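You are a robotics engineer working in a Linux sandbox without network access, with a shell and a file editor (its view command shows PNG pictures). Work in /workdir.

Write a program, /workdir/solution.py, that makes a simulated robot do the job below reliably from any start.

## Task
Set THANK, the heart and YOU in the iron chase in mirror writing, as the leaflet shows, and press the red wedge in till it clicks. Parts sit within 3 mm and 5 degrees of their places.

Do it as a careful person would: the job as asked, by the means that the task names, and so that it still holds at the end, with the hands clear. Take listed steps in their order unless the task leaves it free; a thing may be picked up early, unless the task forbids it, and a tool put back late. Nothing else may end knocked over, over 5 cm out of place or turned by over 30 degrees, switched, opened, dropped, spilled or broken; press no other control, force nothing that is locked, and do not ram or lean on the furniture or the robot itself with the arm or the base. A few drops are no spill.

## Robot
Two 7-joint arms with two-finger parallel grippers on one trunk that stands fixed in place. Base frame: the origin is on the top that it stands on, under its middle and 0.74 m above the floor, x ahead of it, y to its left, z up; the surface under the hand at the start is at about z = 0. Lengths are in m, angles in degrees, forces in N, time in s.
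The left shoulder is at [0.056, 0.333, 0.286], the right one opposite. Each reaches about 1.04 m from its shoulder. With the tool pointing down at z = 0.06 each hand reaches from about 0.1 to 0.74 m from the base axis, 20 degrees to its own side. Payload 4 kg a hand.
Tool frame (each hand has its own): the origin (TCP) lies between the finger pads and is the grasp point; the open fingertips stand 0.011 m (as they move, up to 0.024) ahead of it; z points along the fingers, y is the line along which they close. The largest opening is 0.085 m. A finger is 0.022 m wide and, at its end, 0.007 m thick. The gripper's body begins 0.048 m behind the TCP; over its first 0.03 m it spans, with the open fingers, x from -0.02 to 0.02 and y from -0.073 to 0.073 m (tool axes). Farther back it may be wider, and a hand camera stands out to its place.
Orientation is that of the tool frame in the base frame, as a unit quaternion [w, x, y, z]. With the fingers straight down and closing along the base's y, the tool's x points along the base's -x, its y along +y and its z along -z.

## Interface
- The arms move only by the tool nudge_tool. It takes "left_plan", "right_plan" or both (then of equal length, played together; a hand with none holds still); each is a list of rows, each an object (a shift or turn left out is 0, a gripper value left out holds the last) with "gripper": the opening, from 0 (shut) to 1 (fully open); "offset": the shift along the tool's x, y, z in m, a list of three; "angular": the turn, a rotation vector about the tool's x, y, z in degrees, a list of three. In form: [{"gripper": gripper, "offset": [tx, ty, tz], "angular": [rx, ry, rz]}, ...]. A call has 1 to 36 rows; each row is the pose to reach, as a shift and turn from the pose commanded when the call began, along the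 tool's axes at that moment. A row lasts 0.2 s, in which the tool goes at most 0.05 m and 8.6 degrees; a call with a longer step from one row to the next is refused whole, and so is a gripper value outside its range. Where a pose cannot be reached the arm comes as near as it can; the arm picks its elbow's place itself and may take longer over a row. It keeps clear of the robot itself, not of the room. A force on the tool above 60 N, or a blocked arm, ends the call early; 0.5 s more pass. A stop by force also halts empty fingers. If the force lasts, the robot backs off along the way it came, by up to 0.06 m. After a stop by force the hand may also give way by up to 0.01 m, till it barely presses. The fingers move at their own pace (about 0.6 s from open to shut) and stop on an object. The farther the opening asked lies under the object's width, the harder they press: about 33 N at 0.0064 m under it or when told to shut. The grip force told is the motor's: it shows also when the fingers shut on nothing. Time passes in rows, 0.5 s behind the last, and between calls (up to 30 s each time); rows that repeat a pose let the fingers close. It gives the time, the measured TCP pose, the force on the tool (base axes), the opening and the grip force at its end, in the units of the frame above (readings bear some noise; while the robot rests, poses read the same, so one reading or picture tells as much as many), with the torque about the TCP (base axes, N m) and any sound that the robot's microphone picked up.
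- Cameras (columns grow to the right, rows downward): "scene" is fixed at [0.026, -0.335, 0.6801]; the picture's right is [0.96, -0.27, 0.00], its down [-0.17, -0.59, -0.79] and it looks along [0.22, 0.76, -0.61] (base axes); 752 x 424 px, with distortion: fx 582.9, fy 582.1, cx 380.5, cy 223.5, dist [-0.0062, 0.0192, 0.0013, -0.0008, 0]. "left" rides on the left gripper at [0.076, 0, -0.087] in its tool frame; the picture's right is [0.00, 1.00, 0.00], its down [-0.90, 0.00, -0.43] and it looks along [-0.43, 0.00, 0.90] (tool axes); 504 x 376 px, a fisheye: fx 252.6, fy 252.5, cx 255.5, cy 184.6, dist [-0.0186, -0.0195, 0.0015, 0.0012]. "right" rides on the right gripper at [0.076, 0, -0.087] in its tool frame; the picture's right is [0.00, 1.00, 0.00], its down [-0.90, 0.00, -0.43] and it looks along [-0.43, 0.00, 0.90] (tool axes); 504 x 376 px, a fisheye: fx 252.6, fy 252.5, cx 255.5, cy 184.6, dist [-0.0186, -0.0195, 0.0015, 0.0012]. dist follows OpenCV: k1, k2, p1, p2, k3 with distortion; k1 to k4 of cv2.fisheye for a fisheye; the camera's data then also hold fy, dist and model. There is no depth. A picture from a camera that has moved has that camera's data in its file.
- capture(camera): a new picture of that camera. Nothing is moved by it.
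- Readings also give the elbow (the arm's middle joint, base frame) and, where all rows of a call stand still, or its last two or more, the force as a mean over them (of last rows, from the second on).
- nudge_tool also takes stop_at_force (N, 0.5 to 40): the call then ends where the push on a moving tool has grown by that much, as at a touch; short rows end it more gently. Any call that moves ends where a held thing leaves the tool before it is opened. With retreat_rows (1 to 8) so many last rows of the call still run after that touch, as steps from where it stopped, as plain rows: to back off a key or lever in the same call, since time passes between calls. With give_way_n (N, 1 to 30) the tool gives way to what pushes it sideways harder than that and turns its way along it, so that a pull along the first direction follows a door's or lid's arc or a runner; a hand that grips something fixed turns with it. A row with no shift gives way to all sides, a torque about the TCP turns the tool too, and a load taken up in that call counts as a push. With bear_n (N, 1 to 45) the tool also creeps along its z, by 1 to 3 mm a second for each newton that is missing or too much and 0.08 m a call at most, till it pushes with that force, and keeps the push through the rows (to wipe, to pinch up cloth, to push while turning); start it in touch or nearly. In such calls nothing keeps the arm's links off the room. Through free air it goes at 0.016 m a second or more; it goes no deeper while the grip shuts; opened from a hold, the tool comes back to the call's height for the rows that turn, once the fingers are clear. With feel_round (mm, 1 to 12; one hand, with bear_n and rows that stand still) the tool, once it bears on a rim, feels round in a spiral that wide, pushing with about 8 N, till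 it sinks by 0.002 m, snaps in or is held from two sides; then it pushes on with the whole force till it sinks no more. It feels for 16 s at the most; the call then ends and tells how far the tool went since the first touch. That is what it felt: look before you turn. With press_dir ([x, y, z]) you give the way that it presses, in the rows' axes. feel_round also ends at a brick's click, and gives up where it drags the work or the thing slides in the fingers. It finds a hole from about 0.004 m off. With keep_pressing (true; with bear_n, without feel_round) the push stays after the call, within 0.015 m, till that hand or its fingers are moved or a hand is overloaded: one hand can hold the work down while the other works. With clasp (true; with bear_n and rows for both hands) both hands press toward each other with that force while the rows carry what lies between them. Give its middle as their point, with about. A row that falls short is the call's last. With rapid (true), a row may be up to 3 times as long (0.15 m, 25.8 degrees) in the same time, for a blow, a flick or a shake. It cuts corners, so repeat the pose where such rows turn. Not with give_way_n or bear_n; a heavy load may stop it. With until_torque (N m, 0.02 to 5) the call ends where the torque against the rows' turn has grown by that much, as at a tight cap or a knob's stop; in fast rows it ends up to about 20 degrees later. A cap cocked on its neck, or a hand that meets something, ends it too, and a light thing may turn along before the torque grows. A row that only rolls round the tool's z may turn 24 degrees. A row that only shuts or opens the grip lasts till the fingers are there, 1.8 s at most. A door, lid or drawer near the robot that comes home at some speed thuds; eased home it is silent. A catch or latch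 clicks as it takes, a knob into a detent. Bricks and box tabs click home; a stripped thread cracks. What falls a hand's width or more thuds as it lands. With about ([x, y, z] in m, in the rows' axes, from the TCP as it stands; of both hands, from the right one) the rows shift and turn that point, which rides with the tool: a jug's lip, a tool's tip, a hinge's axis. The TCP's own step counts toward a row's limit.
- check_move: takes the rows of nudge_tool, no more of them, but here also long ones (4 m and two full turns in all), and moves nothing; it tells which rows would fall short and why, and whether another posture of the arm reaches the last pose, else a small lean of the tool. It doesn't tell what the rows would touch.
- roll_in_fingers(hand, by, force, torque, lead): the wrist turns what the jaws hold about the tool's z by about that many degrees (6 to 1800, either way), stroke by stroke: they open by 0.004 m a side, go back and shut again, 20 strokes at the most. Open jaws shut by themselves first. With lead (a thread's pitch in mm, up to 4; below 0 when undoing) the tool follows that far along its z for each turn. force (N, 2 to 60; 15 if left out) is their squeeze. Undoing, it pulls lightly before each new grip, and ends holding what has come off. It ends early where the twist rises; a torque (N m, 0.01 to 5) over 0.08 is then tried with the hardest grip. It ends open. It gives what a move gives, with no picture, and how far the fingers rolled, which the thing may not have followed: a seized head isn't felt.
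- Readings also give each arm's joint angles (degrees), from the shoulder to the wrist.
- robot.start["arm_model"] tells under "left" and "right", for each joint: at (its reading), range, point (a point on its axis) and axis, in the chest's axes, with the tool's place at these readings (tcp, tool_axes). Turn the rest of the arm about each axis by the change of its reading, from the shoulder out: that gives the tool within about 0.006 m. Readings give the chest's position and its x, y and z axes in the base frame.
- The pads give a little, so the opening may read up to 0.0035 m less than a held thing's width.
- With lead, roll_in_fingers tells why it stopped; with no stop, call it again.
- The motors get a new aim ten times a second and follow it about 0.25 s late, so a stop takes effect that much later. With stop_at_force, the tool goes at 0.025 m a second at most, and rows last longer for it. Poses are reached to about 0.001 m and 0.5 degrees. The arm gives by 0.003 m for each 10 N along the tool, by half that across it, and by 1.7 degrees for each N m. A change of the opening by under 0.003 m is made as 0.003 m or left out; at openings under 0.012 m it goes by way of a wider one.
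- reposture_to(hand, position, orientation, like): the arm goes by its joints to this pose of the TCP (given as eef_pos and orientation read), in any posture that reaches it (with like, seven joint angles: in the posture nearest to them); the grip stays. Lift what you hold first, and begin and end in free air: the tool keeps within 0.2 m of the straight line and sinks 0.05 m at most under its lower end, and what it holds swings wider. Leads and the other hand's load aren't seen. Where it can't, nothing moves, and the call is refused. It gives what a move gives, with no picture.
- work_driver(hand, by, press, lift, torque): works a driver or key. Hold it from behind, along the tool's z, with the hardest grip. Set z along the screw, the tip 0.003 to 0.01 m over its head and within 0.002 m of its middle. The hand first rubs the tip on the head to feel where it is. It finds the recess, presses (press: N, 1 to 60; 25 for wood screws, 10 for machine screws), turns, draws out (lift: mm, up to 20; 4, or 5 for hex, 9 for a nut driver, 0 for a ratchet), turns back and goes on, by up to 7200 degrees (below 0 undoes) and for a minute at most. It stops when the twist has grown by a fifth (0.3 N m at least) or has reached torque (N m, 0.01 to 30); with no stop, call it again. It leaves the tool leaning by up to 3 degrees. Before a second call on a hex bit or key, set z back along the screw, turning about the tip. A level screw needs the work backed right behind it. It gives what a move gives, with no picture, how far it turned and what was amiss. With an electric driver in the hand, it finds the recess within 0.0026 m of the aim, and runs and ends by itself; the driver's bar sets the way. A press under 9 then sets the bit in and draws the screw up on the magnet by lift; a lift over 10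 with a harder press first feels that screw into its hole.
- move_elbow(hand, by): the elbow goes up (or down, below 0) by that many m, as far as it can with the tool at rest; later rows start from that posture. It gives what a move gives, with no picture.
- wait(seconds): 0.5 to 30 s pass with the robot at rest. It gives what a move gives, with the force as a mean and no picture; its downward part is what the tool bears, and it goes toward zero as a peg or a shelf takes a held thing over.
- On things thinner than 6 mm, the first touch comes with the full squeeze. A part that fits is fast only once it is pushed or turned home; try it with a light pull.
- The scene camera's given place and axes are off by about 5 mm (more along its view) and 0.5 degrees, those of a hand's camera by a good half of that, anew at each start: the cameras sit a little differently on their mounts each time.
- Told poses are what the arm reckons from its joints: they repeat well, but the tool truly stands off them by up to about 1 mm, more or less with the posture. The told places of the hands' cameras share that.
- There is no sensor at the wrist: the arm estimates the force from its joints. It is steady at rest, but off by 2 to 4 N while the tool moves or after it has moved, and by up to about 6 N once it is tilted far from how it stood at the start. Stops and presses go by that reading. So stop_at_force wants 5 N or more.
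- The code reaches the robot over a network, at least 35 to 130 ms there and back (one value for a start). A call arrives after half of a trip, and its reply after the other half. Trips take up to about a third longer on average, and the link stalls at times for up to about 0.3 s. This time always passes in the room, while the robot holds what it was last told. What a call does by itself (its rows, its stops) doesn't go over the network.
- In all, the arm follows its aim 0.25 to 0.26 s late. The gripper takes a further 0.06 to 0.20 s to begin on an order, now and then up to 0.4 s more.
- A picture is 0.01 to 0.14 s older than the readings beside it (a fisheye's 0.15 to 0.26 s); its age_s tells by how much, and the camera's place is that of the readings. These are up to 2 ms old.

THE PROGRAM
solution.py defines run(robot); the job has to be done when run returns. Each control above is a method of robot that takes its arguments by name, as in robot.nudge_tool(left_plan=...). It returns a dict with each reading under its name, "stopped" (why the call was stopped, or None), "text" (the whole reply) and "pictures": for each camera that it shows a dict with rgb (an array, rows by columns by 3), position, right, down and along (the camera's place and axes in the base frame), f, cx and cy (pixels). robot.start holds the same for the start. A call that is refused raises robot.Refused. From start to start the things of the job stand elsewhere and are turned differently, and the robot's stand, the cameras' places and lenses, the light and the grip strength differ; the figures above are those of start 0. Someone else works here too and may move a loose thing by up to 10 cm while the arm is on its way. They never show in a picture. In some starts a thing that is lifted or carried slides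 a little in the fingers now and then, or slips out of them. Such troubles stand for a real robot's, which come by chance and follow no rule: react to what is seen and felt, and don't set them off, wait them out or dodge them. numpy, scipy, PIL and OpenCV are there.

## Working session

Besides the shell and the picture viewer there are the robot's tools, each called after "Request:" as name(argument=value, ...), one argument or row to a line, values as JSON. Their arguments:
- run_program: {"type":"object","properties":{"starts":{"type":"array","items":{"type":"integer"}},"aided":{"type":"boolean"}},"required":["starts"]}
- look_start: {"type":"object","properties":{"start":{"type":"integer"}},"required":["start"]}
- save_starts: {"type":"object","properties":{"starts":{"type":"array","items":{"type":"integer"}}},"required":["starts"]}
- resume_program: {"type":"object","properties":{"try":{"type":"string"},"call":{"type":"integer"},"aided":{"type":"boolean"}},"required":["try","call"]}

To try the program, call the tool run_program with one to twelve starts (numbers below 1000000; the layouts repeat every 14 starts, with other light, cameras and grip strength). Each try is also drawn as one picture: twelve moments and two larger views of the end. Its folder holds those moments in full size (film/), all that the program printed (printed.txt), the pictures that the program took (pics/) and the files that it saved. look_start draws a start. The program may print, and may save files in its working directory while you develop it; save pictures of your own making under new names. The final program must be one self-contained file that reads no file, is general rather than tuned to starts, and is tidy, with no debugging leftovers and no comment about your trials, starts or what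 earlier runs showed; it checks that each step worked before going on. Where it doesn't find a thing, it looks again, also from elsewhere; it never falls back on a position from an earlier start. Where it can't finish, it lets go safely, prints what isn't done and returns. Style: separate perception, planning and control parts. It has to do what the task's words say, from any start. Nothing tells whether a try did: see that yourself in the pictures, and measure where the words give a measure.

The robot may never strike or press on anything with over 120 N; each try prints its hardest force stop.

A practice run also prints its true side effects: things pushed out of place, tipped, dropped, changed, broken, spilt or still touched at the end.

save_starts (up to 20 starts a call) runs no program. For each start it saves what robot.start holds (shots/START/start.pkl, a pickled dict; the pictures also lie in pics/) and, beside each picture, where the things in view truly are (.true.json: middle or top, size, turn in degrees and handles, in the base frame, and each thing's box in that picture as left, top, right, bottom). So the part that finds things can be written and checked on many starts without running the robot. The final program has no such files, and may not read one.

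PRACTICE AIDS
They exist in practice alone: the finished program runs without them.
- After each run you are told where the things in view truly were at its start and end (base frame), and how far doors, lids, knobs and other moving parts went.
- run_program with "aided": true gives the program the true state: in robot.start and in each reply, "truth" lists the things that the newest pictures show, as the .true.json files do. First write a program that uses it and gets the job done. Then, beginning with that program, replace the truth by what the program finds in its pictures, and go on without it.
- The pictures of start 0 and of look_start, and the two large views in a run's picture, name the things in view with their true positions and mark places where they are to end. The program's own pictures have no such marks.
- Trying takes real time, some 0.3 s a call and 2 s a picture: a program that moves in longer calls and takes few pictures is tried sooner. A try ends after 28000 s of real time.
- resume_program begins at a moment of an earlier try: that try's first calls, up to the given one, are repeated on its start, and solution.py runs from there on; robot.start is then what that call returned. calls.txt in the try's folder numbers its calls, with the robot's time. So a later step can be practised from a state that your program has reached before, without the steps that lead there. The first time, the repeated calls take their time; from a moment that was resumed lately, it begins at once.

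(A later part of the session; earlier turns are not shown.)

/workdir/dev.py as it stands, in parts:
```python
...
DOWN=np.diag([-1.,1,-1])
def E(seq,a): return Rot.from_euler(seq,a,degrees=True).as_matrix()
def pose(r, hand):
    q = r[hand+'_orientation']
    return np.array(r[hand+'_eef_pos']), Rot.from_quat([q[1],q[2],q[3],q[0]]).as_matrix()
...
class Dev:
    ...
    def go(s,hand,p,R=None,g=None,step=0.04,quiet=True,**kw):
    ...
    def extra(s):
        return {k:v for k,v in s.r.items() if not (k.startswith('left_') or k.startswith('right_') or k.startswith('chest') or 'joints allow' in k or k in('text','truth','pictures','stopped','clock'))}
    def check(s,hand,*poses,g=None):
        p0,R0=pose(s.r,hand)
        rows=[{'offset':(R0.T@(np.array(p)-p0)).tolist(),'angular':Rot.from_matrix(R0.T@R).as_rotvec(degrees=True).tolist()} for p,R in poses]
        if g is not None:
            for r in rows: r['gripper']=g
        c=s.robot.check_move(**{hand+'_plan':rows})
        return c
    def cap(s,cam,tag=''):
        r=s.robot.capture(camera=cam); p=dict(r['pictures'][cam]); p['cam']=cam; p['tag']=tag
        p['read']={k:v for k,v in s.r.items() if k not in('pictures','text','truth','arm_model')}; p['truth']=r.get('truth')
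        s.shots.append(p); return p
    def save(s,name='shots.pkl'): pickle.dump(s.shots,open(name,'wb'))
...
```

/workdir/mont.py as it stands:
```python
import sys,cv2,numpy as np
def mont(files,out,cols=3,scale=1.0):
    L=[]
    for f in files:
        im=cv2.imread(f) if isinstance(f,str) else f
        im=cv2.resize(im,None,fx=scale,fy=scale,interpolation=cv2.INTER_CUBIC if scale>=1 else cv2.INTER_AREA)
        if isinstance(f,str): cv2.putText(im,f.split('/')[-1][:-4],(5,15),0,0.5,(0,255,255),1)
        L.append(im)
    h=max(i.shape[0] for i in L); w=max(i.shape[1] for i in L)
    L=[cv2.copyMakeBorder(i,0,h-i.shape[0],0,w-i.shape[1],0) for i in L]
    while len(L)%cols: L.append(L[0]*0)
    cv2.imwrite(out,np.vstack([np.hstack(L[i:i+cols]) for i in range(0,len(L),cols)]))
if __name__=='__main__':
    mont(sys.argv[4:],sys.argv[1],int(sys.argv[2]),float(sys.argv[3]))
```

View /workdir/v/m.png

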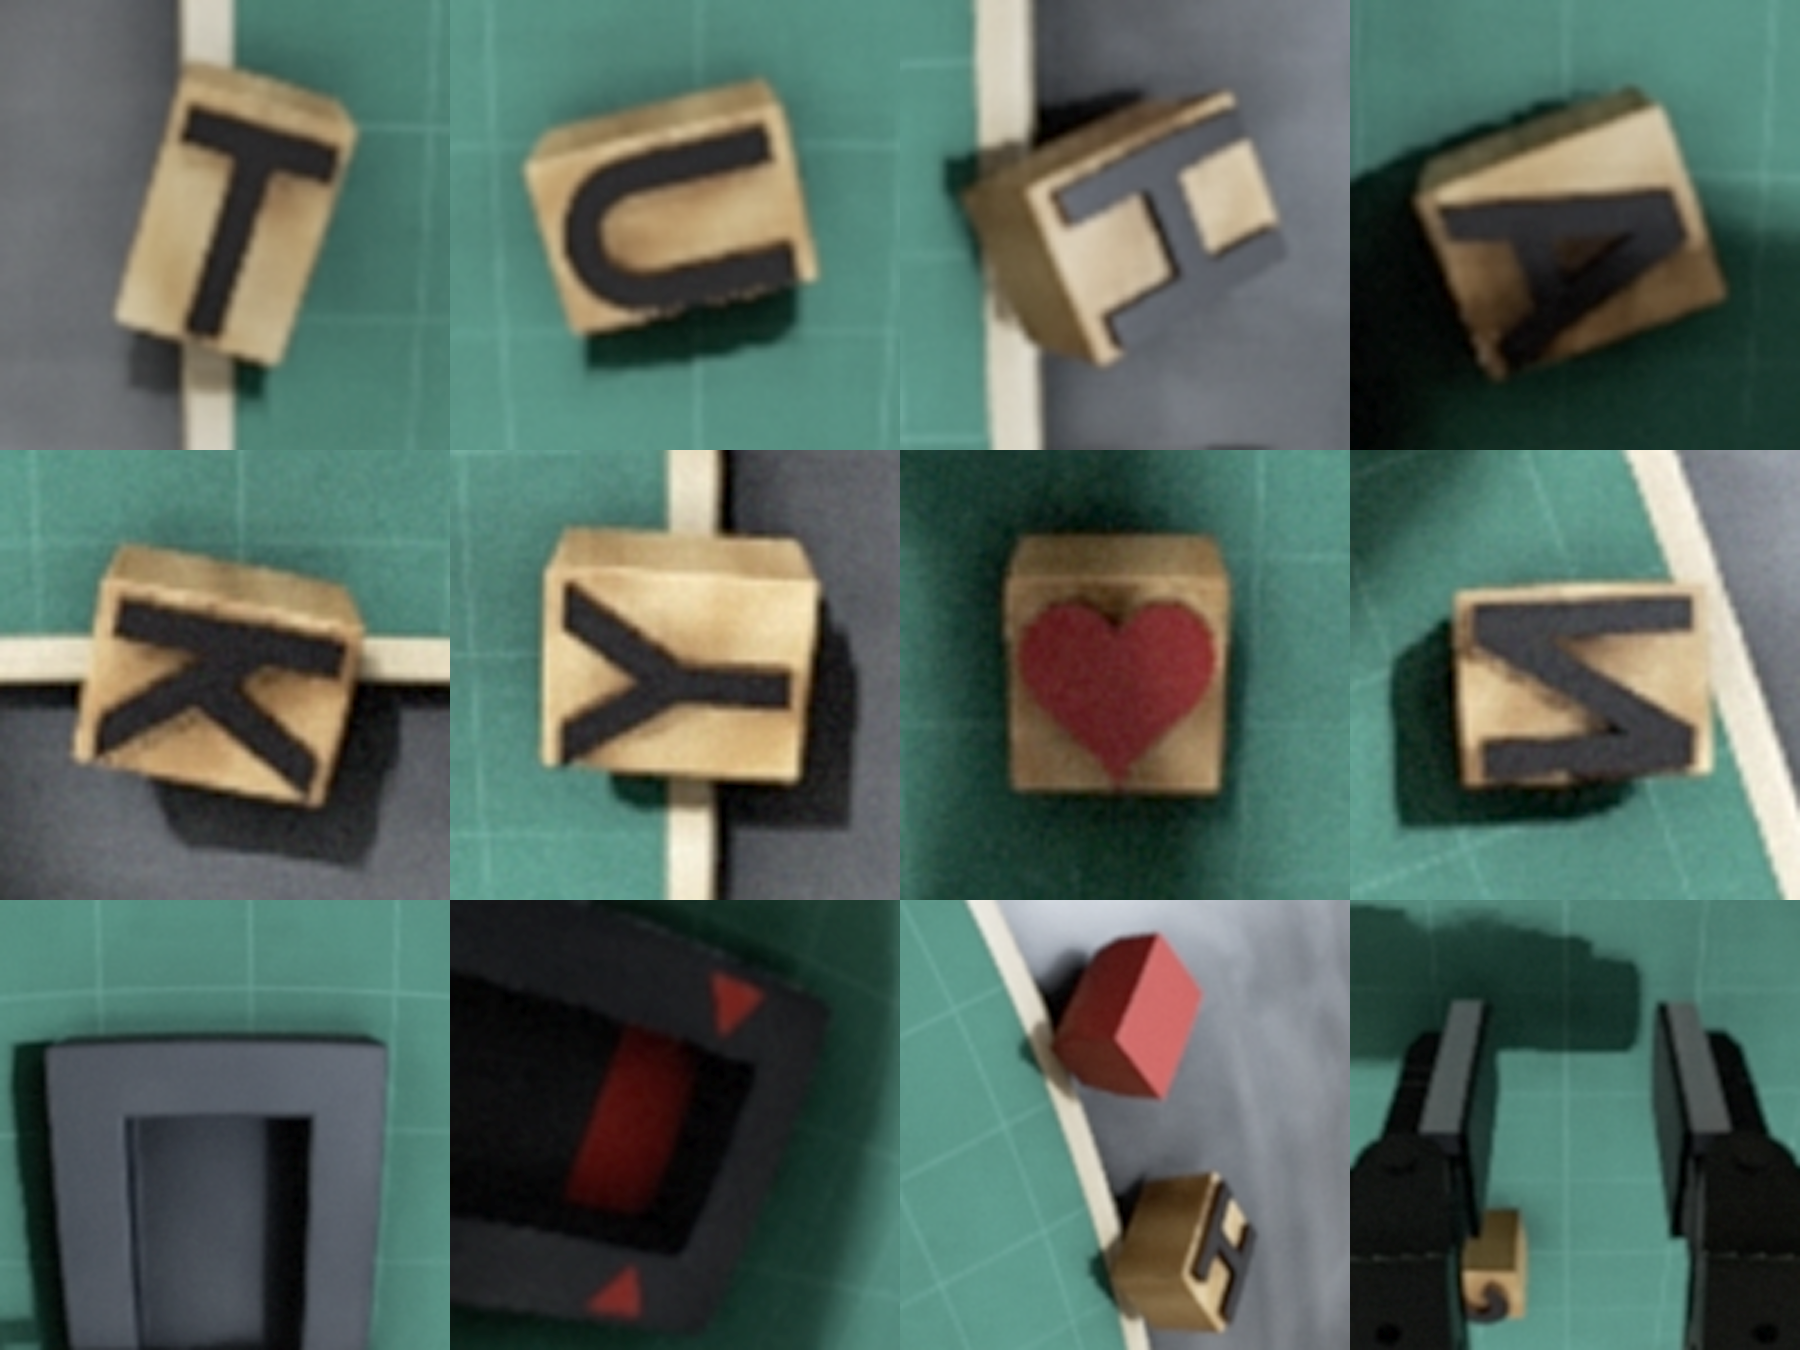

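```bash
cd /workdir; python3 - <<'E'
import pickle,cv2,numpy as np,json
import matplotlib
E
python3 - <<'E'
import pickle,cv2,numpy as np,json
def proj(p,P):
    P=np.atleast_2d(P)-p['position']; x=P@p['right'];y=P@p['down'];z=P@p['along']
    r=np.hypot(x,y); th=np.arctan2(r,z); k=p['dist']; td=th*(1+k[0]*th**2+k[1]*th**4+k[2]*th**6+k[3]*th**8)
    return np.stack([p['f']*td*x/r+p['cx'],p['fy']*td*y/r+p['cy']],1)
for s in range(14):
    d=pickle.load(open(f'/workdir/shots/{s}/start.pkl','rb'))['pictures']
    for c in ('left','right'):
        p=d[c]; im=p['rgb'].astype(float); L=np.log(im+4)
        g=(im[...,1]-im[...,0]>0.12*im.sum(2)/3)&(im[...,1]>im[...,2])&(im.sum(2)>120)
        a=L[...,0]-L[...,1]; b=L[...,1]-L[...,2]
        w=(a+b>0.35)&(im.sum(2)>120)&(a<0.45)&(a>0.05)
        m=np.zeros(g.shape,bool)
        for t in json.load(open(f'/workdir/shots/{s}/pics/000_{c}.true.json'))['things']:
            if 'letter' in t['name'] and 'box' in t:
                x0,y0,x1,y1=t['box']; m[max(y0,0):y1,max(x0,0):x1]=1
        w&=m
        n=(~g)&(abs(a)<0.2)&(abs(b)<0.2)&(im.sum(2)>150); n[200:]=0
        f=lambda m:(np.round(np.median(im[m],0)),np.round([np.median(a[m]),np.median(b[m])],2)) if m.sum()>20 else None
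        print(s,c,round(p['f']),'green',*f(g),'wood',*(f(w) or ['-']),'neutral',*f(n))
E
```

```text
0 left 253 green [ 76. 137. 120.] [-0.57  0.13] wood [124. 103.  72.] [0.17 0.34] neutral [ 93.  97. 102.] [-0.04 -0.05]
0 right 253 green [ 62. 114. 100.] [-0.58  0.13] wood [111.  90.  66.] [0.17 0.31] neutral [87. 90. 91.] [-0.02 -0.01]
1 left 253 green [ 73. 119.  89.] [-0.47  0.27] wood [113.  84.  55.] [0.23 0.35] neutral [88. 79. 71.] [0.09 0.1 ]
1 right 253 green [ 64. 107.  81.] [-0.49  0.26] wood [108.  84.  57.] [0.21 0.36] neutral [102.  96.  88.] [0.05 0.08]
2 left 253 green [ 90. 148. 121.] [-0.49  0.2 ] wood [115.  94.  62.] [0.18 0.37] neutral [103.  98.  95.] [0.05 0.03]
2 right 253 green [ 86. 136. 105.] [-0.44  0.25] wood [140. 112.  74.] [0.21 0.39] neutral [124. 112. 101.] [0.09 0.1 ]
3 left 253 green [45. 82. 67.] [-0.57  0.18] wood [97. 77. 53.] [0.22 0.36] neutral [74. 72. 71.] [0.02 0.01]
3 right 253 green [ 58. 104.  86.] [-0.56  0.19] wood [112.  90.  61.] [0.18 0.34] neutral [113. 112. 108.] [0.01 0.03]
4 left 253 green [ 70. 131. 110.] [-0.59  0.16] wood [93. 78. 51.] [0.15 0.39] neutral [85. 89. 89.] [-0.05  0.  ]
4 right 253 green [ 93. 156. 129.] [-0.5   0.17] wood [135. 109.  75.] [0.18 0.34] neutral [144. 141. 140.] [0.01 0.01]
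5 left 253 green [51. 92. 77.] [-0.56  0.16] wood [94. 76. 54.] [0.19 0.3 ] neutral [60. 59. 60.] [ 0.02 -0.01]
5 right 253 green [ 81. 133. 112.] [-0.48  0.17] wood [125.  95.  67.] [0.25 0.33] neutral [121. 112. 109.] [0.07 0.02]
6 left 253 green [ 83. 128.  98.] [-0.42  0.26] wood [138. 108.  73.] [0.24 0.39] neutral [99. 87. 78.] [0.12 0.1 ]
6 right 253 green [ 79. 128. 100.] [-0.46  0.24] wood [125.  98.  62.] [0.23 0.41] neutral [128. 117. 108.] [0.08 0.08]
7 left 253 green [ 66. 112.  90.] [-0.52  0.21] wood [86. 67. 47.] [0.22 0.33] neutral [77. 72. 70.] [0.05 0.04]
7 right 253 green [50. 84. 65.] [-0.49  0.24] wood [95. 74. 50.] [0.25 0.37] neutral [80. 72. 67.] [0.09 0.07]
8 left 253 green [ 63. 108.  89.] [-0.53  0.19] wood [88. 66. 45.] [0.23 0.36] neutral [74. 71. 70.] [0.03 0.  ]
8 right 253 green [ 67. 115.  92.] [-0.51  0.22] wood [100.  75.  48.] [0.27 0.42] neutral [116. 110. 102.] [0.05 0.05]
9 left 253 green [ 79. 126.  98.] [-0.45  0.24] wood [107.  80.  53.] [0.25 0.36] neutral [88. 78. 73.] [0.1  0.07]
9 right 253 green [ 67. 111.  88.] [-0.49  0.23] wood [102.  84.  58.] [0.19 0.35] neutral [101.  96.  90.] [0.04 0.05]
10 left 253 green [ 73. 128. 104.] [-0.54  0.2 ] wood [122.  98.  67.] [0.19 0.37] neutral [89. 86. 84.] [0.02 0.03]
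10 right 253 green [ 65. 116.  97.] [-0.55  0.17] wood [122.  99.  69.] [0.18 0.32] neutral [107. 107. 107.] [-0.01  0.  ]
11 left 253 green [58. 98. 80.] [-0.5  0.2] wood [127.  94.  63.] [0.27 0.36] neutral [72. 66. 64.] [0.08 0.02]
11 right 253 green [ 60. 107.  91.] [-0.56  0.16] wood [122.  98.  71.] [0.2 0.3] neutral [115. 114. 111.] [0.01 0.02]
12 left 253 green [55. 99. 81.] [-0.55  0.19] wood [100.  81.  58.] [0.18 0.33] neutral [69. 67. 66.] [0.02 0.03]
12 right 253 green [ 61. 107.  87.] [-0.53  0.21] wood [100.  79.  54.] [0.24 0.35] neutral [117. 112. 106.] [0.03 0.04]
13 left 253 green [ 56. 102.  84.] [-0.57  0.18] wood [117.  97.  69.] [0.18 0.33] neutral [69. 68. 67.] [0.   0.01]
13 right 253 green [ 60. 112.  95.] [-0.59  0.16] wood [100.  84.  56.] [0.16 0.35] neutral [121. 124. 119.] [-0.03  0.01]Traceback (most recent call last):
  File "<stdin>", line 2, in <module>
ModuleNotFoundError: No module named 'matplotlib'
```

```bash
cd /workdir; mkdir -p src; cat > src/a_base.py <<'E'
"""Sets THANK, the heart and YOU in the iron chase in mirror writing and locks the line with the wedge.

Lengths are in metres, angles in radians unless a name says degrees, poses are in the robot's base frame.
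A piece's own frame has x along the line of type, y towards the head of its letter and z out of its face.
"""
import itertools
import math
from dataclasses import dataclass, field

import cv2
import numpy as np
from scipy.ndimage import maximum_filter
from scipy.optimize import least_squares
from scipy.spatial.transform import Rotation

MM = 0.001
DEG = math.pi / 180
UP = np.array([0.0, 0.0, 1.0])

# ======================================================================================================
# Geometry
# ======================================================================================================


def turn(vector):
    """Rotation matrix of a rotation vector."""
    return cv2.Rodrigues(np.asarray(vector, float))[0]


def turn_vector(matrix):
    return Rotation.from_matrix(matrix).as_rotvec()


def about_z(angle):
    return turn(UP * angle)


def unit(vector):
    return vector / (np.linalg.norm(vector, axis=-1, keepdims=True) + 1e-12)


def wrap(angle):
    return (angle + math.pi) % (2 * math.pi) - math.pi


def angle_between(a, b):
    return math.acos(np.clip(unit(a) @ unit(b), -1, 1))


class Pose:
    """A rigid frame: origin p and axes R (as columns)."""

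    def __init__(self, p=(0, 0, 0), R=np.eye(3)):
        self.p, self.R = np.array(p, float), np.array(R, float)

    @staticmethod
    def flat(x, y, yaw, z=0.0):
        return Pose((x, y, z), about_z(yaw))

    def __mul__(self, other):
        return Pose(self.p + self.R @ other.p, self.R @ other.R)

    def inverse(self):
        return Pose(-self.R.T @ self.p, self.R.T)

    def to_world(self, points):
        return np.asarray(points) @ self.R.T + self.p

    def to_local(self, points):
        return (np.asarray(points) - self.p) @ self.R

    def shifted(self, shift):
        return Pose(self.p + shift, self.R)

    def stepped(self, step):
        """Shifted by step[:3] and turned by step[3:], both along its own axes."""
        return self * Pose(step[:3], turn(step[3:]))

    @property
    def yaw(self):
        return math.atan2(self.R[1, 0], self.R[0, 0])

    def angle_to(self, other):
        return math.acos(np.clip((np.trace(self.R.T @ other.R) - 1) / 2, -1, 1))


CORNERS = np.array(list(itertools.product((-1.0, 1.0), repeat=3)))


class Box:
    def __init__(self, pose, half):
        self.pose, self.half = pose, np.array(half, float)

    def corners(self):
        return self.pose.to_world(CORNERS * self.half)

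    def distance(self, points):
        """Signed distance of points from the surface, below 0 inside."""
        q = np.abs(self.pose.to_local(points)) - self.half
        return np.linalg.norm(np.maximum(q, 0), axis=-1) + np.minimum(q.max(axis=-1), 0)

    def hit(self, origin, rays):
        """How far along each ray the box is met; infinite for a miss."""
        o, d = self.pose.to_local(origin), rays @ self.pose.R + 1e-12
        a, b = (-self.half - o) / d, (self.half - o) / d
        near, far = np.minimum(a, b).max(axis=-1), np.maximum(a, b).min(axis=-1)
        return np.where((near < far) & (near > 0), near, np.inf)
E
cat > calib0.py <<'E'
import pickle,sys
exec(open('/workdir/src/a_base.py').read())
S=pickle.load(open('/workdir/runs/004_start0/shots.pkl','rb'))
class View:
    def __init__(s,p):
        s.rgb=p['rgb'].astype(np.float32); s.cam=p['cam']; s.p=p
        R=np.stack([p['right'],p['down'],p['along']],1); U,_,Vt=np.linalg.svd(R)
        s.told=Pose(p['position'],U@Vt); s.pose=s.told
    def project(s,P,pose=None):
        q=(pose or s.pose).to_local(P); r=np.hypot(q[...,0],q[...,1])+1e-12; th=np.arctan2(r,q[...,2]); k=s.p['dist']; t2=th*th
        td=th*(1+t2*(k[0]+t2*(k[1]+t2*(k[2]+t2*k[3]))))
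        return np.stack([s.p['f']*td*q[...,0]/r+s.p['cx'],s.p['fy']*td*q[...,1]/r+s.p['cy']],-1),th
    def sample(s,img,uv):
        return cv2.remap(img,uv[...,0].astype(np.float32),uv[...,1].astype(np.float32),cv2.INTER_CUBIC)
def rect_pts(step,hx,hy):
    out=[]
    for ax,h,ho in ((0,hx,hy),(1,hy,hx)):
        for sg in (-1,1):
            for t in np.linspace(-1,1,max(3,int(2*ho/step)))*(1-0.003/ho):
                u=np.zeros(2);u[ax]=sg;u[1-ax]=t; n=np.zeros(2);n[ax]=sg; out.append(np.r_[u,n])
    return np.array(out)
MAT=rect_pts(0.012,0.305,0.115); CH=rect_pts(0.005,0.1195,0.0265)
def unpack(x):
    return dict(board=Pose.flat(*x[0:3]),chase=Pose.flat(*x[3:6]),left=x[6:12],right=x[12:18],mat=x[18:20],ch=x[20:22])
def pts(m,kind,rows,z):
    h=m['mat'] if kind=='board' else m['ch']
    P=np.c_[rows[:,:2]*h,z]; return m[kind].to_world(P), np.c_[rows[:,2:],0*z]@m[kind].R.T
def measure(v,m,reach):
    out=[]; f=v.rgb[...,1]-v.rgb[...,0]; g=f/(v.rgb[...,1]+v.rgb[...,0]+12)
    for kind,rows,sg in (('board',MAT,-1),('chase',CH,1)):
        z=np.full(len(rows),0.009); P,N=pts(m,kind,rows,z)
        if kind=='chase':
            z[((v.pose.p-P)*N).sum(1)<0]=0.025; P,N=pts(m,kind,rows,z)
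        uv,th=v.project(P); t=unit(v.project(P+1e-3*np.cross(UP,N))[0]-uv); n=np.c_[-t[:,1],t[:,0]]
        n*=np.sign(((v.project(P+1e-3*N)[0]-uv)*n).sum(1))[:,None]*sg
        s=np.arange(-reach-3,reach+3.01,0.5); q=uv[:,None]+s[None,:,None]*n[:,None]
        F=sum(v.sample(f,q+k*t[:,None]) for k in (-1,0,1))/3; G=sum(v.sample(g,q+k*t[:,None]) for k in (-1,0,1))/3
        D=F[:,8:-4]-F[:,4:-8]; ok=(G[:,12:]>0.13)&(G[:,:-12]<0.08)
        i=np.argmax(D*ok,1); r=np.arange(len(i)); j=np.clip(i,1,D.shape[1]-2)
        a,b,c=D[r,j-1],D[r,j],D[r,j+1]
        good=(i==j)&ok[r,j]&(b>10)&(b>=a)&(b>=c)&(th<0.9)&(uv[:,1]>8)&(uv[:,1]<215)
        off=s[6:-6][j]+0.25*(a-c)/(a-2*b+c-1e-6)
        out.append((v,kind,rows[good],z[good],(uv+off[:,None]*n)[good],n[good]))
    return out
def calibrate(V,x,free_dims=True):
    x0=x.copy(); sig=np.r_[[1]*6,([0.003]*3+[0.006]*3)*2,[1 if free_dims else 1e-6]*4]
    for reach in (14,8,4,2.5,2.5):
        m=unpack(x)
        for v in V: v.pose=v.told.stepped(m[v.cam])
        M=[o for v in V for o in measure(v,m,reach)]
        def res(x):
            m=unpack(x)
            return np.concatenate([((v.project(pts(m,k,rows,z)[0],v.told.stepped(m[v.cam]))[0]-q)*n).sum(1) for v,k,rows,z,q,n in M]+[(x-x0)/sig])
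        x=least_squares(res,x,loss='cauchy',f_scale=max(0.5,reach/5),x_scale=0.001).x
        r=res(x); print(reach,len(r),np.median(abs(r)))
    m=unpack(x)
    for v in V: v.pose=v.told.stepped(m[v.cam])
    return x
if __name__=='__main__':
    V=[View(p) for p in S[:37]]
    x=np.r_[0.276,0.3,-np.pi/2,0.256,0.3,-np.pi/2,np.zeros(12),0.305,0.115,0.1195,0.0265]
    x=calibrate(V,x); np.set_printoptions(suppress=True,precision=2)
    print(x*1000); np.save('x0.npy',x)
    for sub in (V[:8],V[8:13],V[13:20]):
        print(calibrate(sub,x,False)[[0,1,2,3,4,5,12,13,14,15,16,17]]*1000)
E
python3 calib0.py
```

```text
14 773 0.37181851492655094
8 816 0.355500816114087
4 812 0.31879046621487916
2.5 806 0.3058565275365218
2.5 804 0.31671067618627924
[  276.36   300.47 -1570.2    256.44   300.67 -1575.86     0.96     2.03
     0.35    -1.33    -0.06    -1.12     0.96     2.      -3.53     7.43
    -0.08     2.07   303.76   113.8    119.84    26.44]
14 186 0.23337412635137383
8 182 0.2053576846158408
4 182 0.16501211982074115
2.5 182 0.15078808649599634
2.5 181 0.15910739406264143
[  276.21   300.26 -1570.54   256.5    302.87 -1566.6     -0.43     1.53
    -3.95     5.99     6.34     3.14]
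14 93 0.23427375042131615
8 93 0.21439800735068815
4 88 0.24292386649896258
2.5 76 0.1755580776323594
2.5 80 0.117390526690833
[  279.85   395.6  -1574.24   259.75   302.78 -1571.21    -1.98     2.33
    -3.96     7.77    -0.65     2.9 ]
14 266 0.3910244182885926
8 263 0.29471691508548203
4 263 0.256071867425544
2.5 261 0.2545145108596297
2.5 263 0.2566977954176981
[  279.96   303.47 -1576.97   259.4    298.16 -1576.77    -1.39     3.88
    -2.19     4.97    -4.39     4.29]
```

```bash
cd /workdir; cat > t.py <<'E'
from calib0 import *
from mont import mont
x=np.load('x0.npy'); m=unpack(x); L=[]
for i in (3,15,16,27):
    v=View(S[i]); v.pose=v.told.stepped(m[v.cam]); im=cv2.resize(S[i]['rgb'][...,::-1],None,fx=1.6,fy=1.6)
    for _,k,rows,z,q,n in measure(v,m,4):
        for a in q: cv2.circle(im,tuple(((a+.5)*1.6).astype(int).tolist()),2,(0,0,255),-1)
    for k,rows,z in (('board',MAT,.009),('chase',CH,.025)):
        for a in v.project(pts(m,k,rows,np.full(len(rows),z))[0])[0]: cv2.circle(im,tuple(((a+.5)*1.6).astype(int).tolist()),1,(0,255,255),-1)
    L.append(im)
mont(L,'v/m.png',2)
E
python3 t.py
```

```text
(no output)
```

View /workdir/v/m.png

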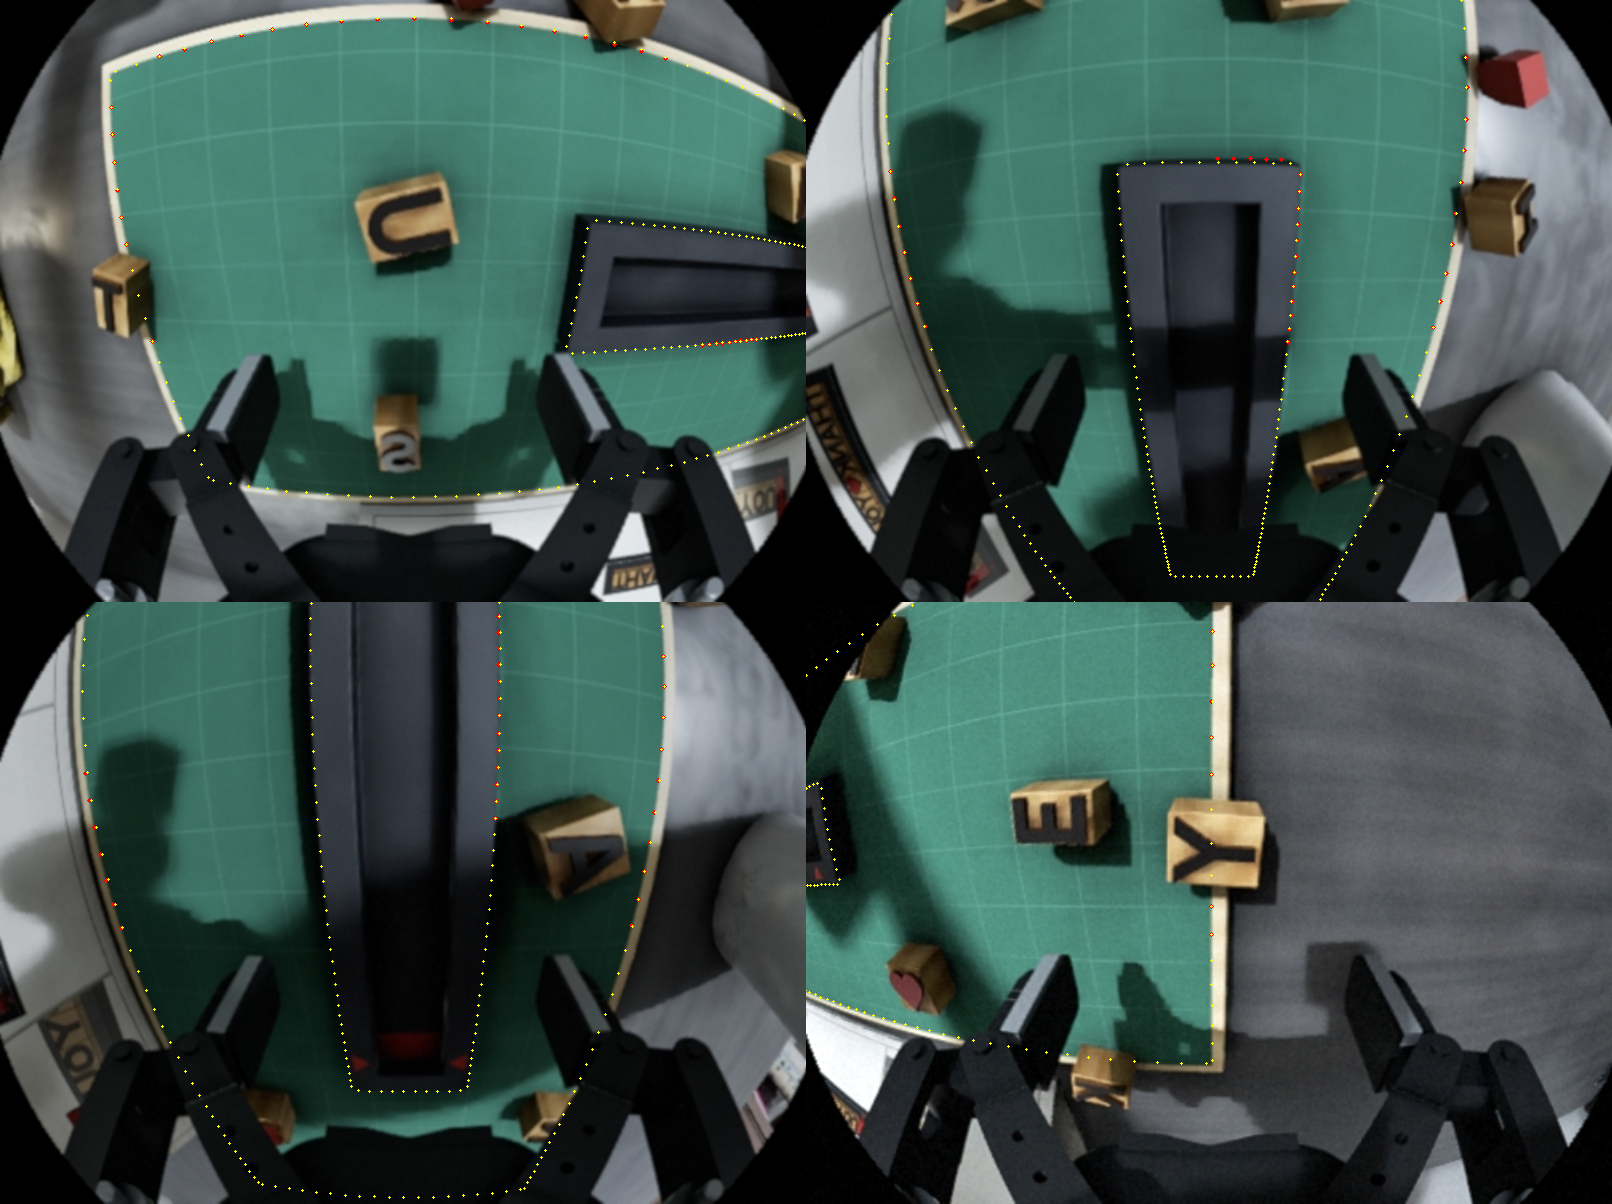

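```bash
cd /workdir; cat > t.py <<'E'
from calib0 import *
x=np.load('x0.npy'); m=unpack(x)
gx,gy=np.meshgrid(np.arange(-0.33,0.33,0.0004),np.arange(0.14,-0.14,-0.0004))
P=m['board'].to_world(np.stack([gx,gy,gx*0+0.009],-1))
acc=[]
for i in list(range(0,20))+list(range(25,37)):
    v=View(S[i]); v.pose=v.told.stepped(m[v.cam]); uv,th=v.project(P)
    im=v.sample(v.rgb,uv); d=np.linalg.norm(P-v.pose.p,axis=-1)
    im[(th>0.95)|(uv[...,1]>210)|(uv[...,1]<2)|(d>0.22)]=np.nan
    acc.append(im.astype(np.float16))
import warnings; warnings.simplefilter('ignore')
M=np.concatenate([np.nanmedian(np.stack([a[k:k+100] for a in acc]).astype(np.float32),0) for k in range(0,gx.shape[0],100)])
M=np.nan_to_num(M); cv2.imwrite('v/m.png',np.clip(M[...,::-1]*1.3,0,255))
Y=M.mean(2); R=Y-cv2.GaussianBlur(Y,(0,0),4)
from scipy.signal import find_peaks
a=np.median(R[100:600],0); print(np.round(gx[0][find_peaks(a,height=1.0,distance=10)[0]]*1000,1))
a=np.median(R[:,100:-100],1); print(np.round(gy[:,0][find_peaks(a,height=1.0,distance=10)[0]]*1000,1))
E
python3 t.py
```

```text
[-308.4 -279.2 -253.6 -228.4 -202.8 -177.2 -152.  -126.4 -101.2  -76.
  -50.   -25.2    0.    25.2   50.8   76.4  102.   127.2  153.2  204.
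  229.2  255.2  280.   304.8  309.2  316.4]
[ 136.8  126.   118.4  101.6   76.    50.4   25.6   -0.4  -26.   -51.2
  -76.4 -102.  -114.8 -118.8][ WARN:0@9.948] global loadsave.cpp:1063 imwrite_ Unsupported depth image for selected encoder is fallbacked to CV_8U.
```

View /workdir/v/m.png

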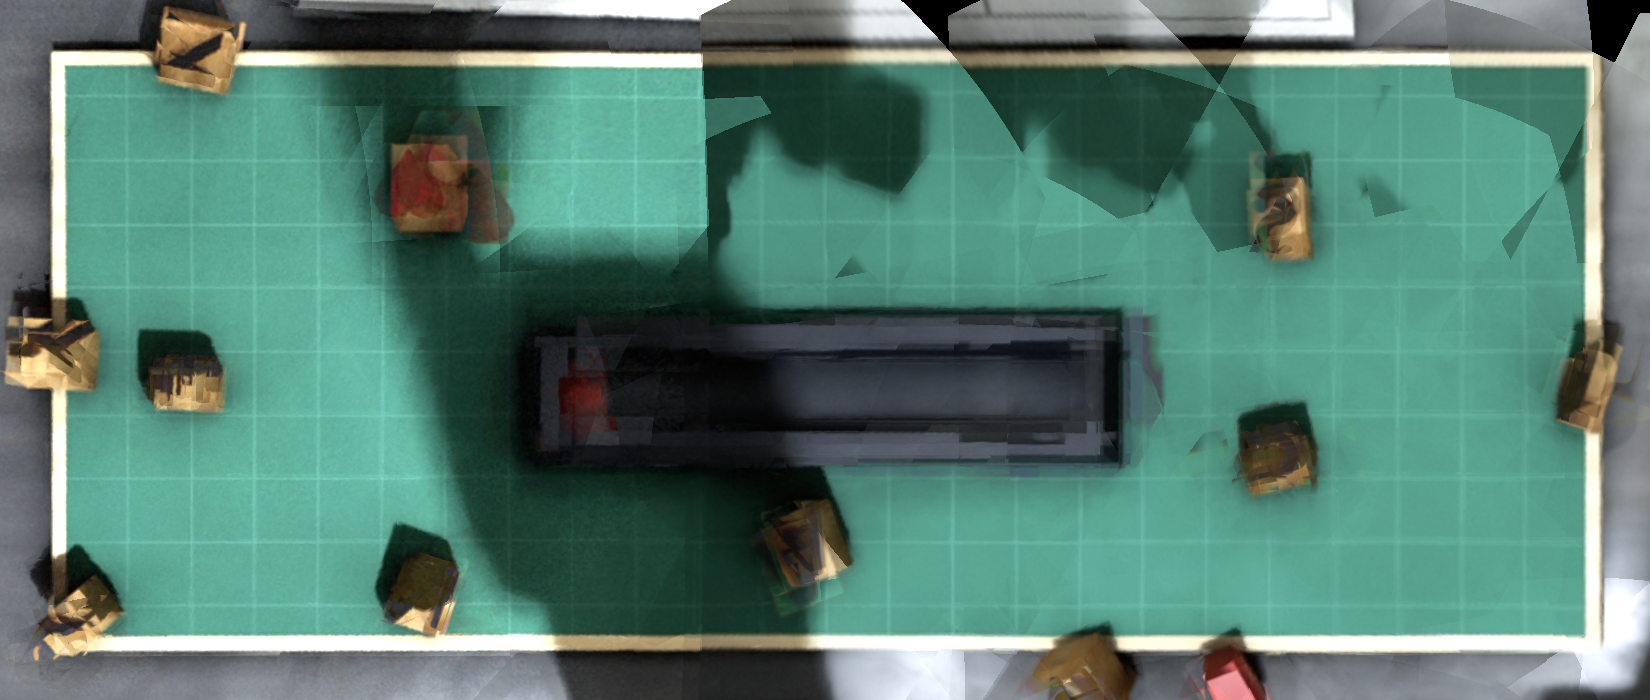

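```bash
cd /workdir; cat > solution.py <<'E'
import sys,time; sys.path.insert(0,'/workdir')
from dev import *
def run(robot):
    d=Dev(robot); t0=time.time()
    def q(tag): print(tag,d.r['right_eef_pos'],d.r['right_orientation'],d.r['right_joint angles'],d.r['right_elbow'],d.r['clock'],round(time.time()-t0))
    d.go('right',[0.256,0.22,0.08],DOWN); q('a')
    for yaw in (30,-30,-90,-150,-210,-240,-150,-90):
        d.go('right',[0.256,0.22,0.08],E('z',yaw)@DOWN); q(yaw); d.cap('right','spin')
    d.r=robot.move_elbow(hand='right',by=0.3); q('elbow'); print(d.extra())
    R=E('z',-90)@DOWN
    for p in ([0.256,0.21,0.065],[0.256,0.3,0.065]):
        for k in range(4): d.go('right',p,R); q('servo')
    for k in range(3): d.go('right',[0.2565,0.3,0.065],R); q('servo+.5')
    # reach probes near the left base
    def probe(hand,tip_to,Rr,g,direction):
        out=[]
        ps=[(np.array(tip_to)+np.array(direction)*k*0.004-Rr[:,2]*0.02,Rr) for k in range(24,-6,-1)]
        c=d.check(hand,*ps,g=g)
        return c['text'][:420]
    for name,Rr in (('vert yaw-90',R),('vert yaw180',E('z',180)@DOWN),('tilt20 yaw180',E('y',20)@E('z',180)@DOWN),('tilt35 yaw180',E('y',35)@E('z',180)@DOWN),('tilt50 yaw180',E('y',50)@E('z',180)@DOWN),('tilt50 yaw0',E('y',50)@DOWN),('tilt35 yaw-135',E('y',35)@E('z',-135)@DOWN),('tiltx40,y20 yaw-90',E('y',20)@E('x',40)@R)):
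        for g in (0.5,1.0): print(name,g,probe('right',[0.13,0.33,0.01],Rr,g,[1,0,0]))
    print('pole',probe('right',[0.1,0.03,0.01],E('z',180)@DOWN,0.5,[1,0,0]))
    print('pole',probe('right',[0.1,0.03,0.01],DOWN,0.5,[1,0,0]))
    print('pole',probe('right',[0.1,0.03,0.01],R,0.5,[1,0,0]))
    # push the chase sideways
    d.go('right',[0.256,0.21,0.065],R,g=0); d.go('right',[0.256,0.21,0.042],R,g=0)
    for x in (0.27,0.24):
        d.go('right',[x,0.21,0.042],R,step=0.002,stop_at_force=8,quiet=False)
        d.go('right',[0.256,0.21,0.042],R)
    d.go('right',[0.256,0.21,0.08],R,g=1); d.cap('right')
    d.save(); q('end')
E
```

```text
(no output)
```

Request:
run_program(
  starts=[0],
)

```text
start 0: the program ran to its end; ended at 44 s after 56 calls; force stops 0; side effects: none; picture: runs/005_start0/film.png
truly, at the start (base frame, m): letter t block middle [0.258, -0.004, 0.021], turned 74.0 degrees; letter h block middle [0.144, 0.192, 0.017], turned 111.0 degrees; letter a block middle [0.2, 0.304, 0.021], turned 112.0 degrees; letter n block middle [0.178, 0.461, 0.021], turned -108.0 degrees; letter k block middle [0.391, 0.551, 0.021], turned 169.0 degrees; heart block middle [0.338, 0.459, 0.021], turned 90.0 degrees; letter y block middle [0.272, 0.605, 0.021], turned 177.0 degrees; letter o block middle [0.17, 0.596, 0.021], turned -140.0 degrees; letter u block middle [0.23, 0.119, 0.021], turned 14.0 degrees; locking wedge middle [0.142, 0.136, 0.015], turned 114.0 degrees; letter s block middle [0.326, 0.115, 0.021], turned -87.0 degrees; wood type leaflet middle [0.5, 0.3, 0.133], turned -90.0 degrees; iron chase middle [0.256, 0.3, 0.017], turned -90.0 degrees; wood type project board middle [0.276, 0.3, 0.005], turned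 -90.0 degrees; letter e block middle [0.261, 0.555, 0.021], turned -2.0 degrees; yellow rainbow t-shirt middle [0.294, -0.249, 0.033], its own corners (two of the hem, then the upper outer ends) [[0.228, -0.252, 0.002], [0.284, -0.254, 0.001], [0.322, -0.347, 0.001], [0.236, -0.171, 0.006]], the middle of its top edge [0.377, -0.255, 0.002], 20% lying open
truly, at the end (base frame, m): letter t block middle [0.258, -0.004, 0.021], turned 74.0 degrees; letter h block middle [0.144, 0.192, 0.017], turned 111.0 degrees; letter a block middle [0.2, 0.304, 0.021], turned 112.0 degrees; letter n block middle [0.178, 0.461, 0.021], turned -108.0 degrees; letter k block middle [0.391, 0.551, 0.021], turned 169.0 degrees; heart block middle [0.338, 0.459, 0.021], turned 90.0 degrees; letter y block middle [0.272, 0.605, 0.021], turned 177.0 degrees; letter o block middle [0.17, 0.596, 0.021], turned -140.0 degrees; letter u block middle [0.23, 0.119, 0.021], turned 14.0 degrees; locking wedge middle [0.142, 0.136, 0.015], turned 114.0 degrees; iron chase middle [0.254, 0.3, 0.017], turned -91.0 degrees; wood type project board middle [0.276, 0.3, 0.005], turned -90.0 degrees; letter s block middle [0.326, 0.115, 0.021], turned -87.0 degrees; wood type leaflet middle [0.5, 0.3, 0.133], turned -90.0 degrees; letter e block middle [0.261, 0.555, 0.021], turned -2.0 degrees
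2, 13, 14, 15, 16, 17, 18, 19, 20, 21, 22 (row 1: joint 4 at its end (1 is at the shoulder); short by 0.01 m and 16.0 degrees; another posture of the arm reaches the last pose)
tilt35 yaw-135 0.5 right hand would fall short: row 1, 2, 3, 4, 5, 23, 24, 25, 26, 27, 28, 29, 30 (row 1: joint 4 at its end (1 is at the shoulder); short by 0.014 m and 13.0 degrees; no clear posture reaches the last pose from here)
tilt35 yaw-135 1.0 right hand would fall short: row 1, 2, 3, 4, 5, 23, 24, 25, 26, 27, 28, 29, 30 (row 1: joint 4 at its end (1 is at the shoulder); short by 0.014 m and 13.0 degrees; no clear posture reaches the last pose from here)
tiltx40,y20 yaw-90 0.5 right hand would fall short: row 17, 18, 19, 20, 21, 22, 23, 24, 25, 26, 27, 28, 29, 30 (row 17: the arm would meet the robot's body; short by 0.003 m and 0.0 degrees; no clear posture reaches the last pose from here)
tiltx40,y20 yaw-90 1.0 right hand would fall short: row 17, 18, 19, 20, 21, 22, 23, 24, 25, 26, 27, 28, 29, 30 (row 17: the arm would meet the robot's body; short by 0.003 m and 0.0 degrees; no clear posture reaches the last pose from here)
pole every row is in reach
pole right hand would fall short: row 28, 29, 30 (row 28: the arm would meet the robot's body; short by 0.007 m and 0.0 degrees; no clear posture reaches the last pose from here; it does with the tool turned by [-15.0, 0.0, 0.0] degrees about the base axes)
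pole right hand would fall short: row 25, 26, 27, 28, 29, 30 (row 25: the arm would meet the robot's body; short by 0.006 m and 0.0 degrees; no clear posture reaches the last pose from here)
right to [0.27  0.21  0.042] at [0.2658 0.2109 0.043 ] F [-5.9, -0.2, 3.2] w 0.0 27.0 q [75.3, 52.1, 12.1, 76.2, -12.0, 53.1, 29.6] stopped None {}
right to [0.256 0.21  0.042] at [0.2621 0.2093 0.0426] F [1.7, 0.2, 2.1] w 0.0 26.7 q [76.1, 51.7, 12.3, 77.4, -11.8, 52.0, 28.8] stopped None {}
right to [0.24  0.21  0.042] at [0.2434 0.2105 0.0429] F [0.4, 0.6, 1.7] w 0.0 26.4 q [77.7, 50.9, 12.0, 79.1, -11.9, 50.8, 27.2] stopped stopped in row 12 (right hand): the force on the tool changed by as much as was asked; the commanded pose now lies on the row's line, as far along as the tool got {'stopped in row 12 (right hand)': "the force on the tool changed by as much as was asked; the commanded pose now lies on the row's line, as far along as the tool got"}
end [0.258, 0.2095, 0.0793] [0.001, 0.708, 0.706, 0.0] [76.0, 48.6, 11.9, 76.0, -10.7, 56.6, 27.6] [0.142, -0.0241, 0.5628] 43.4 106
```

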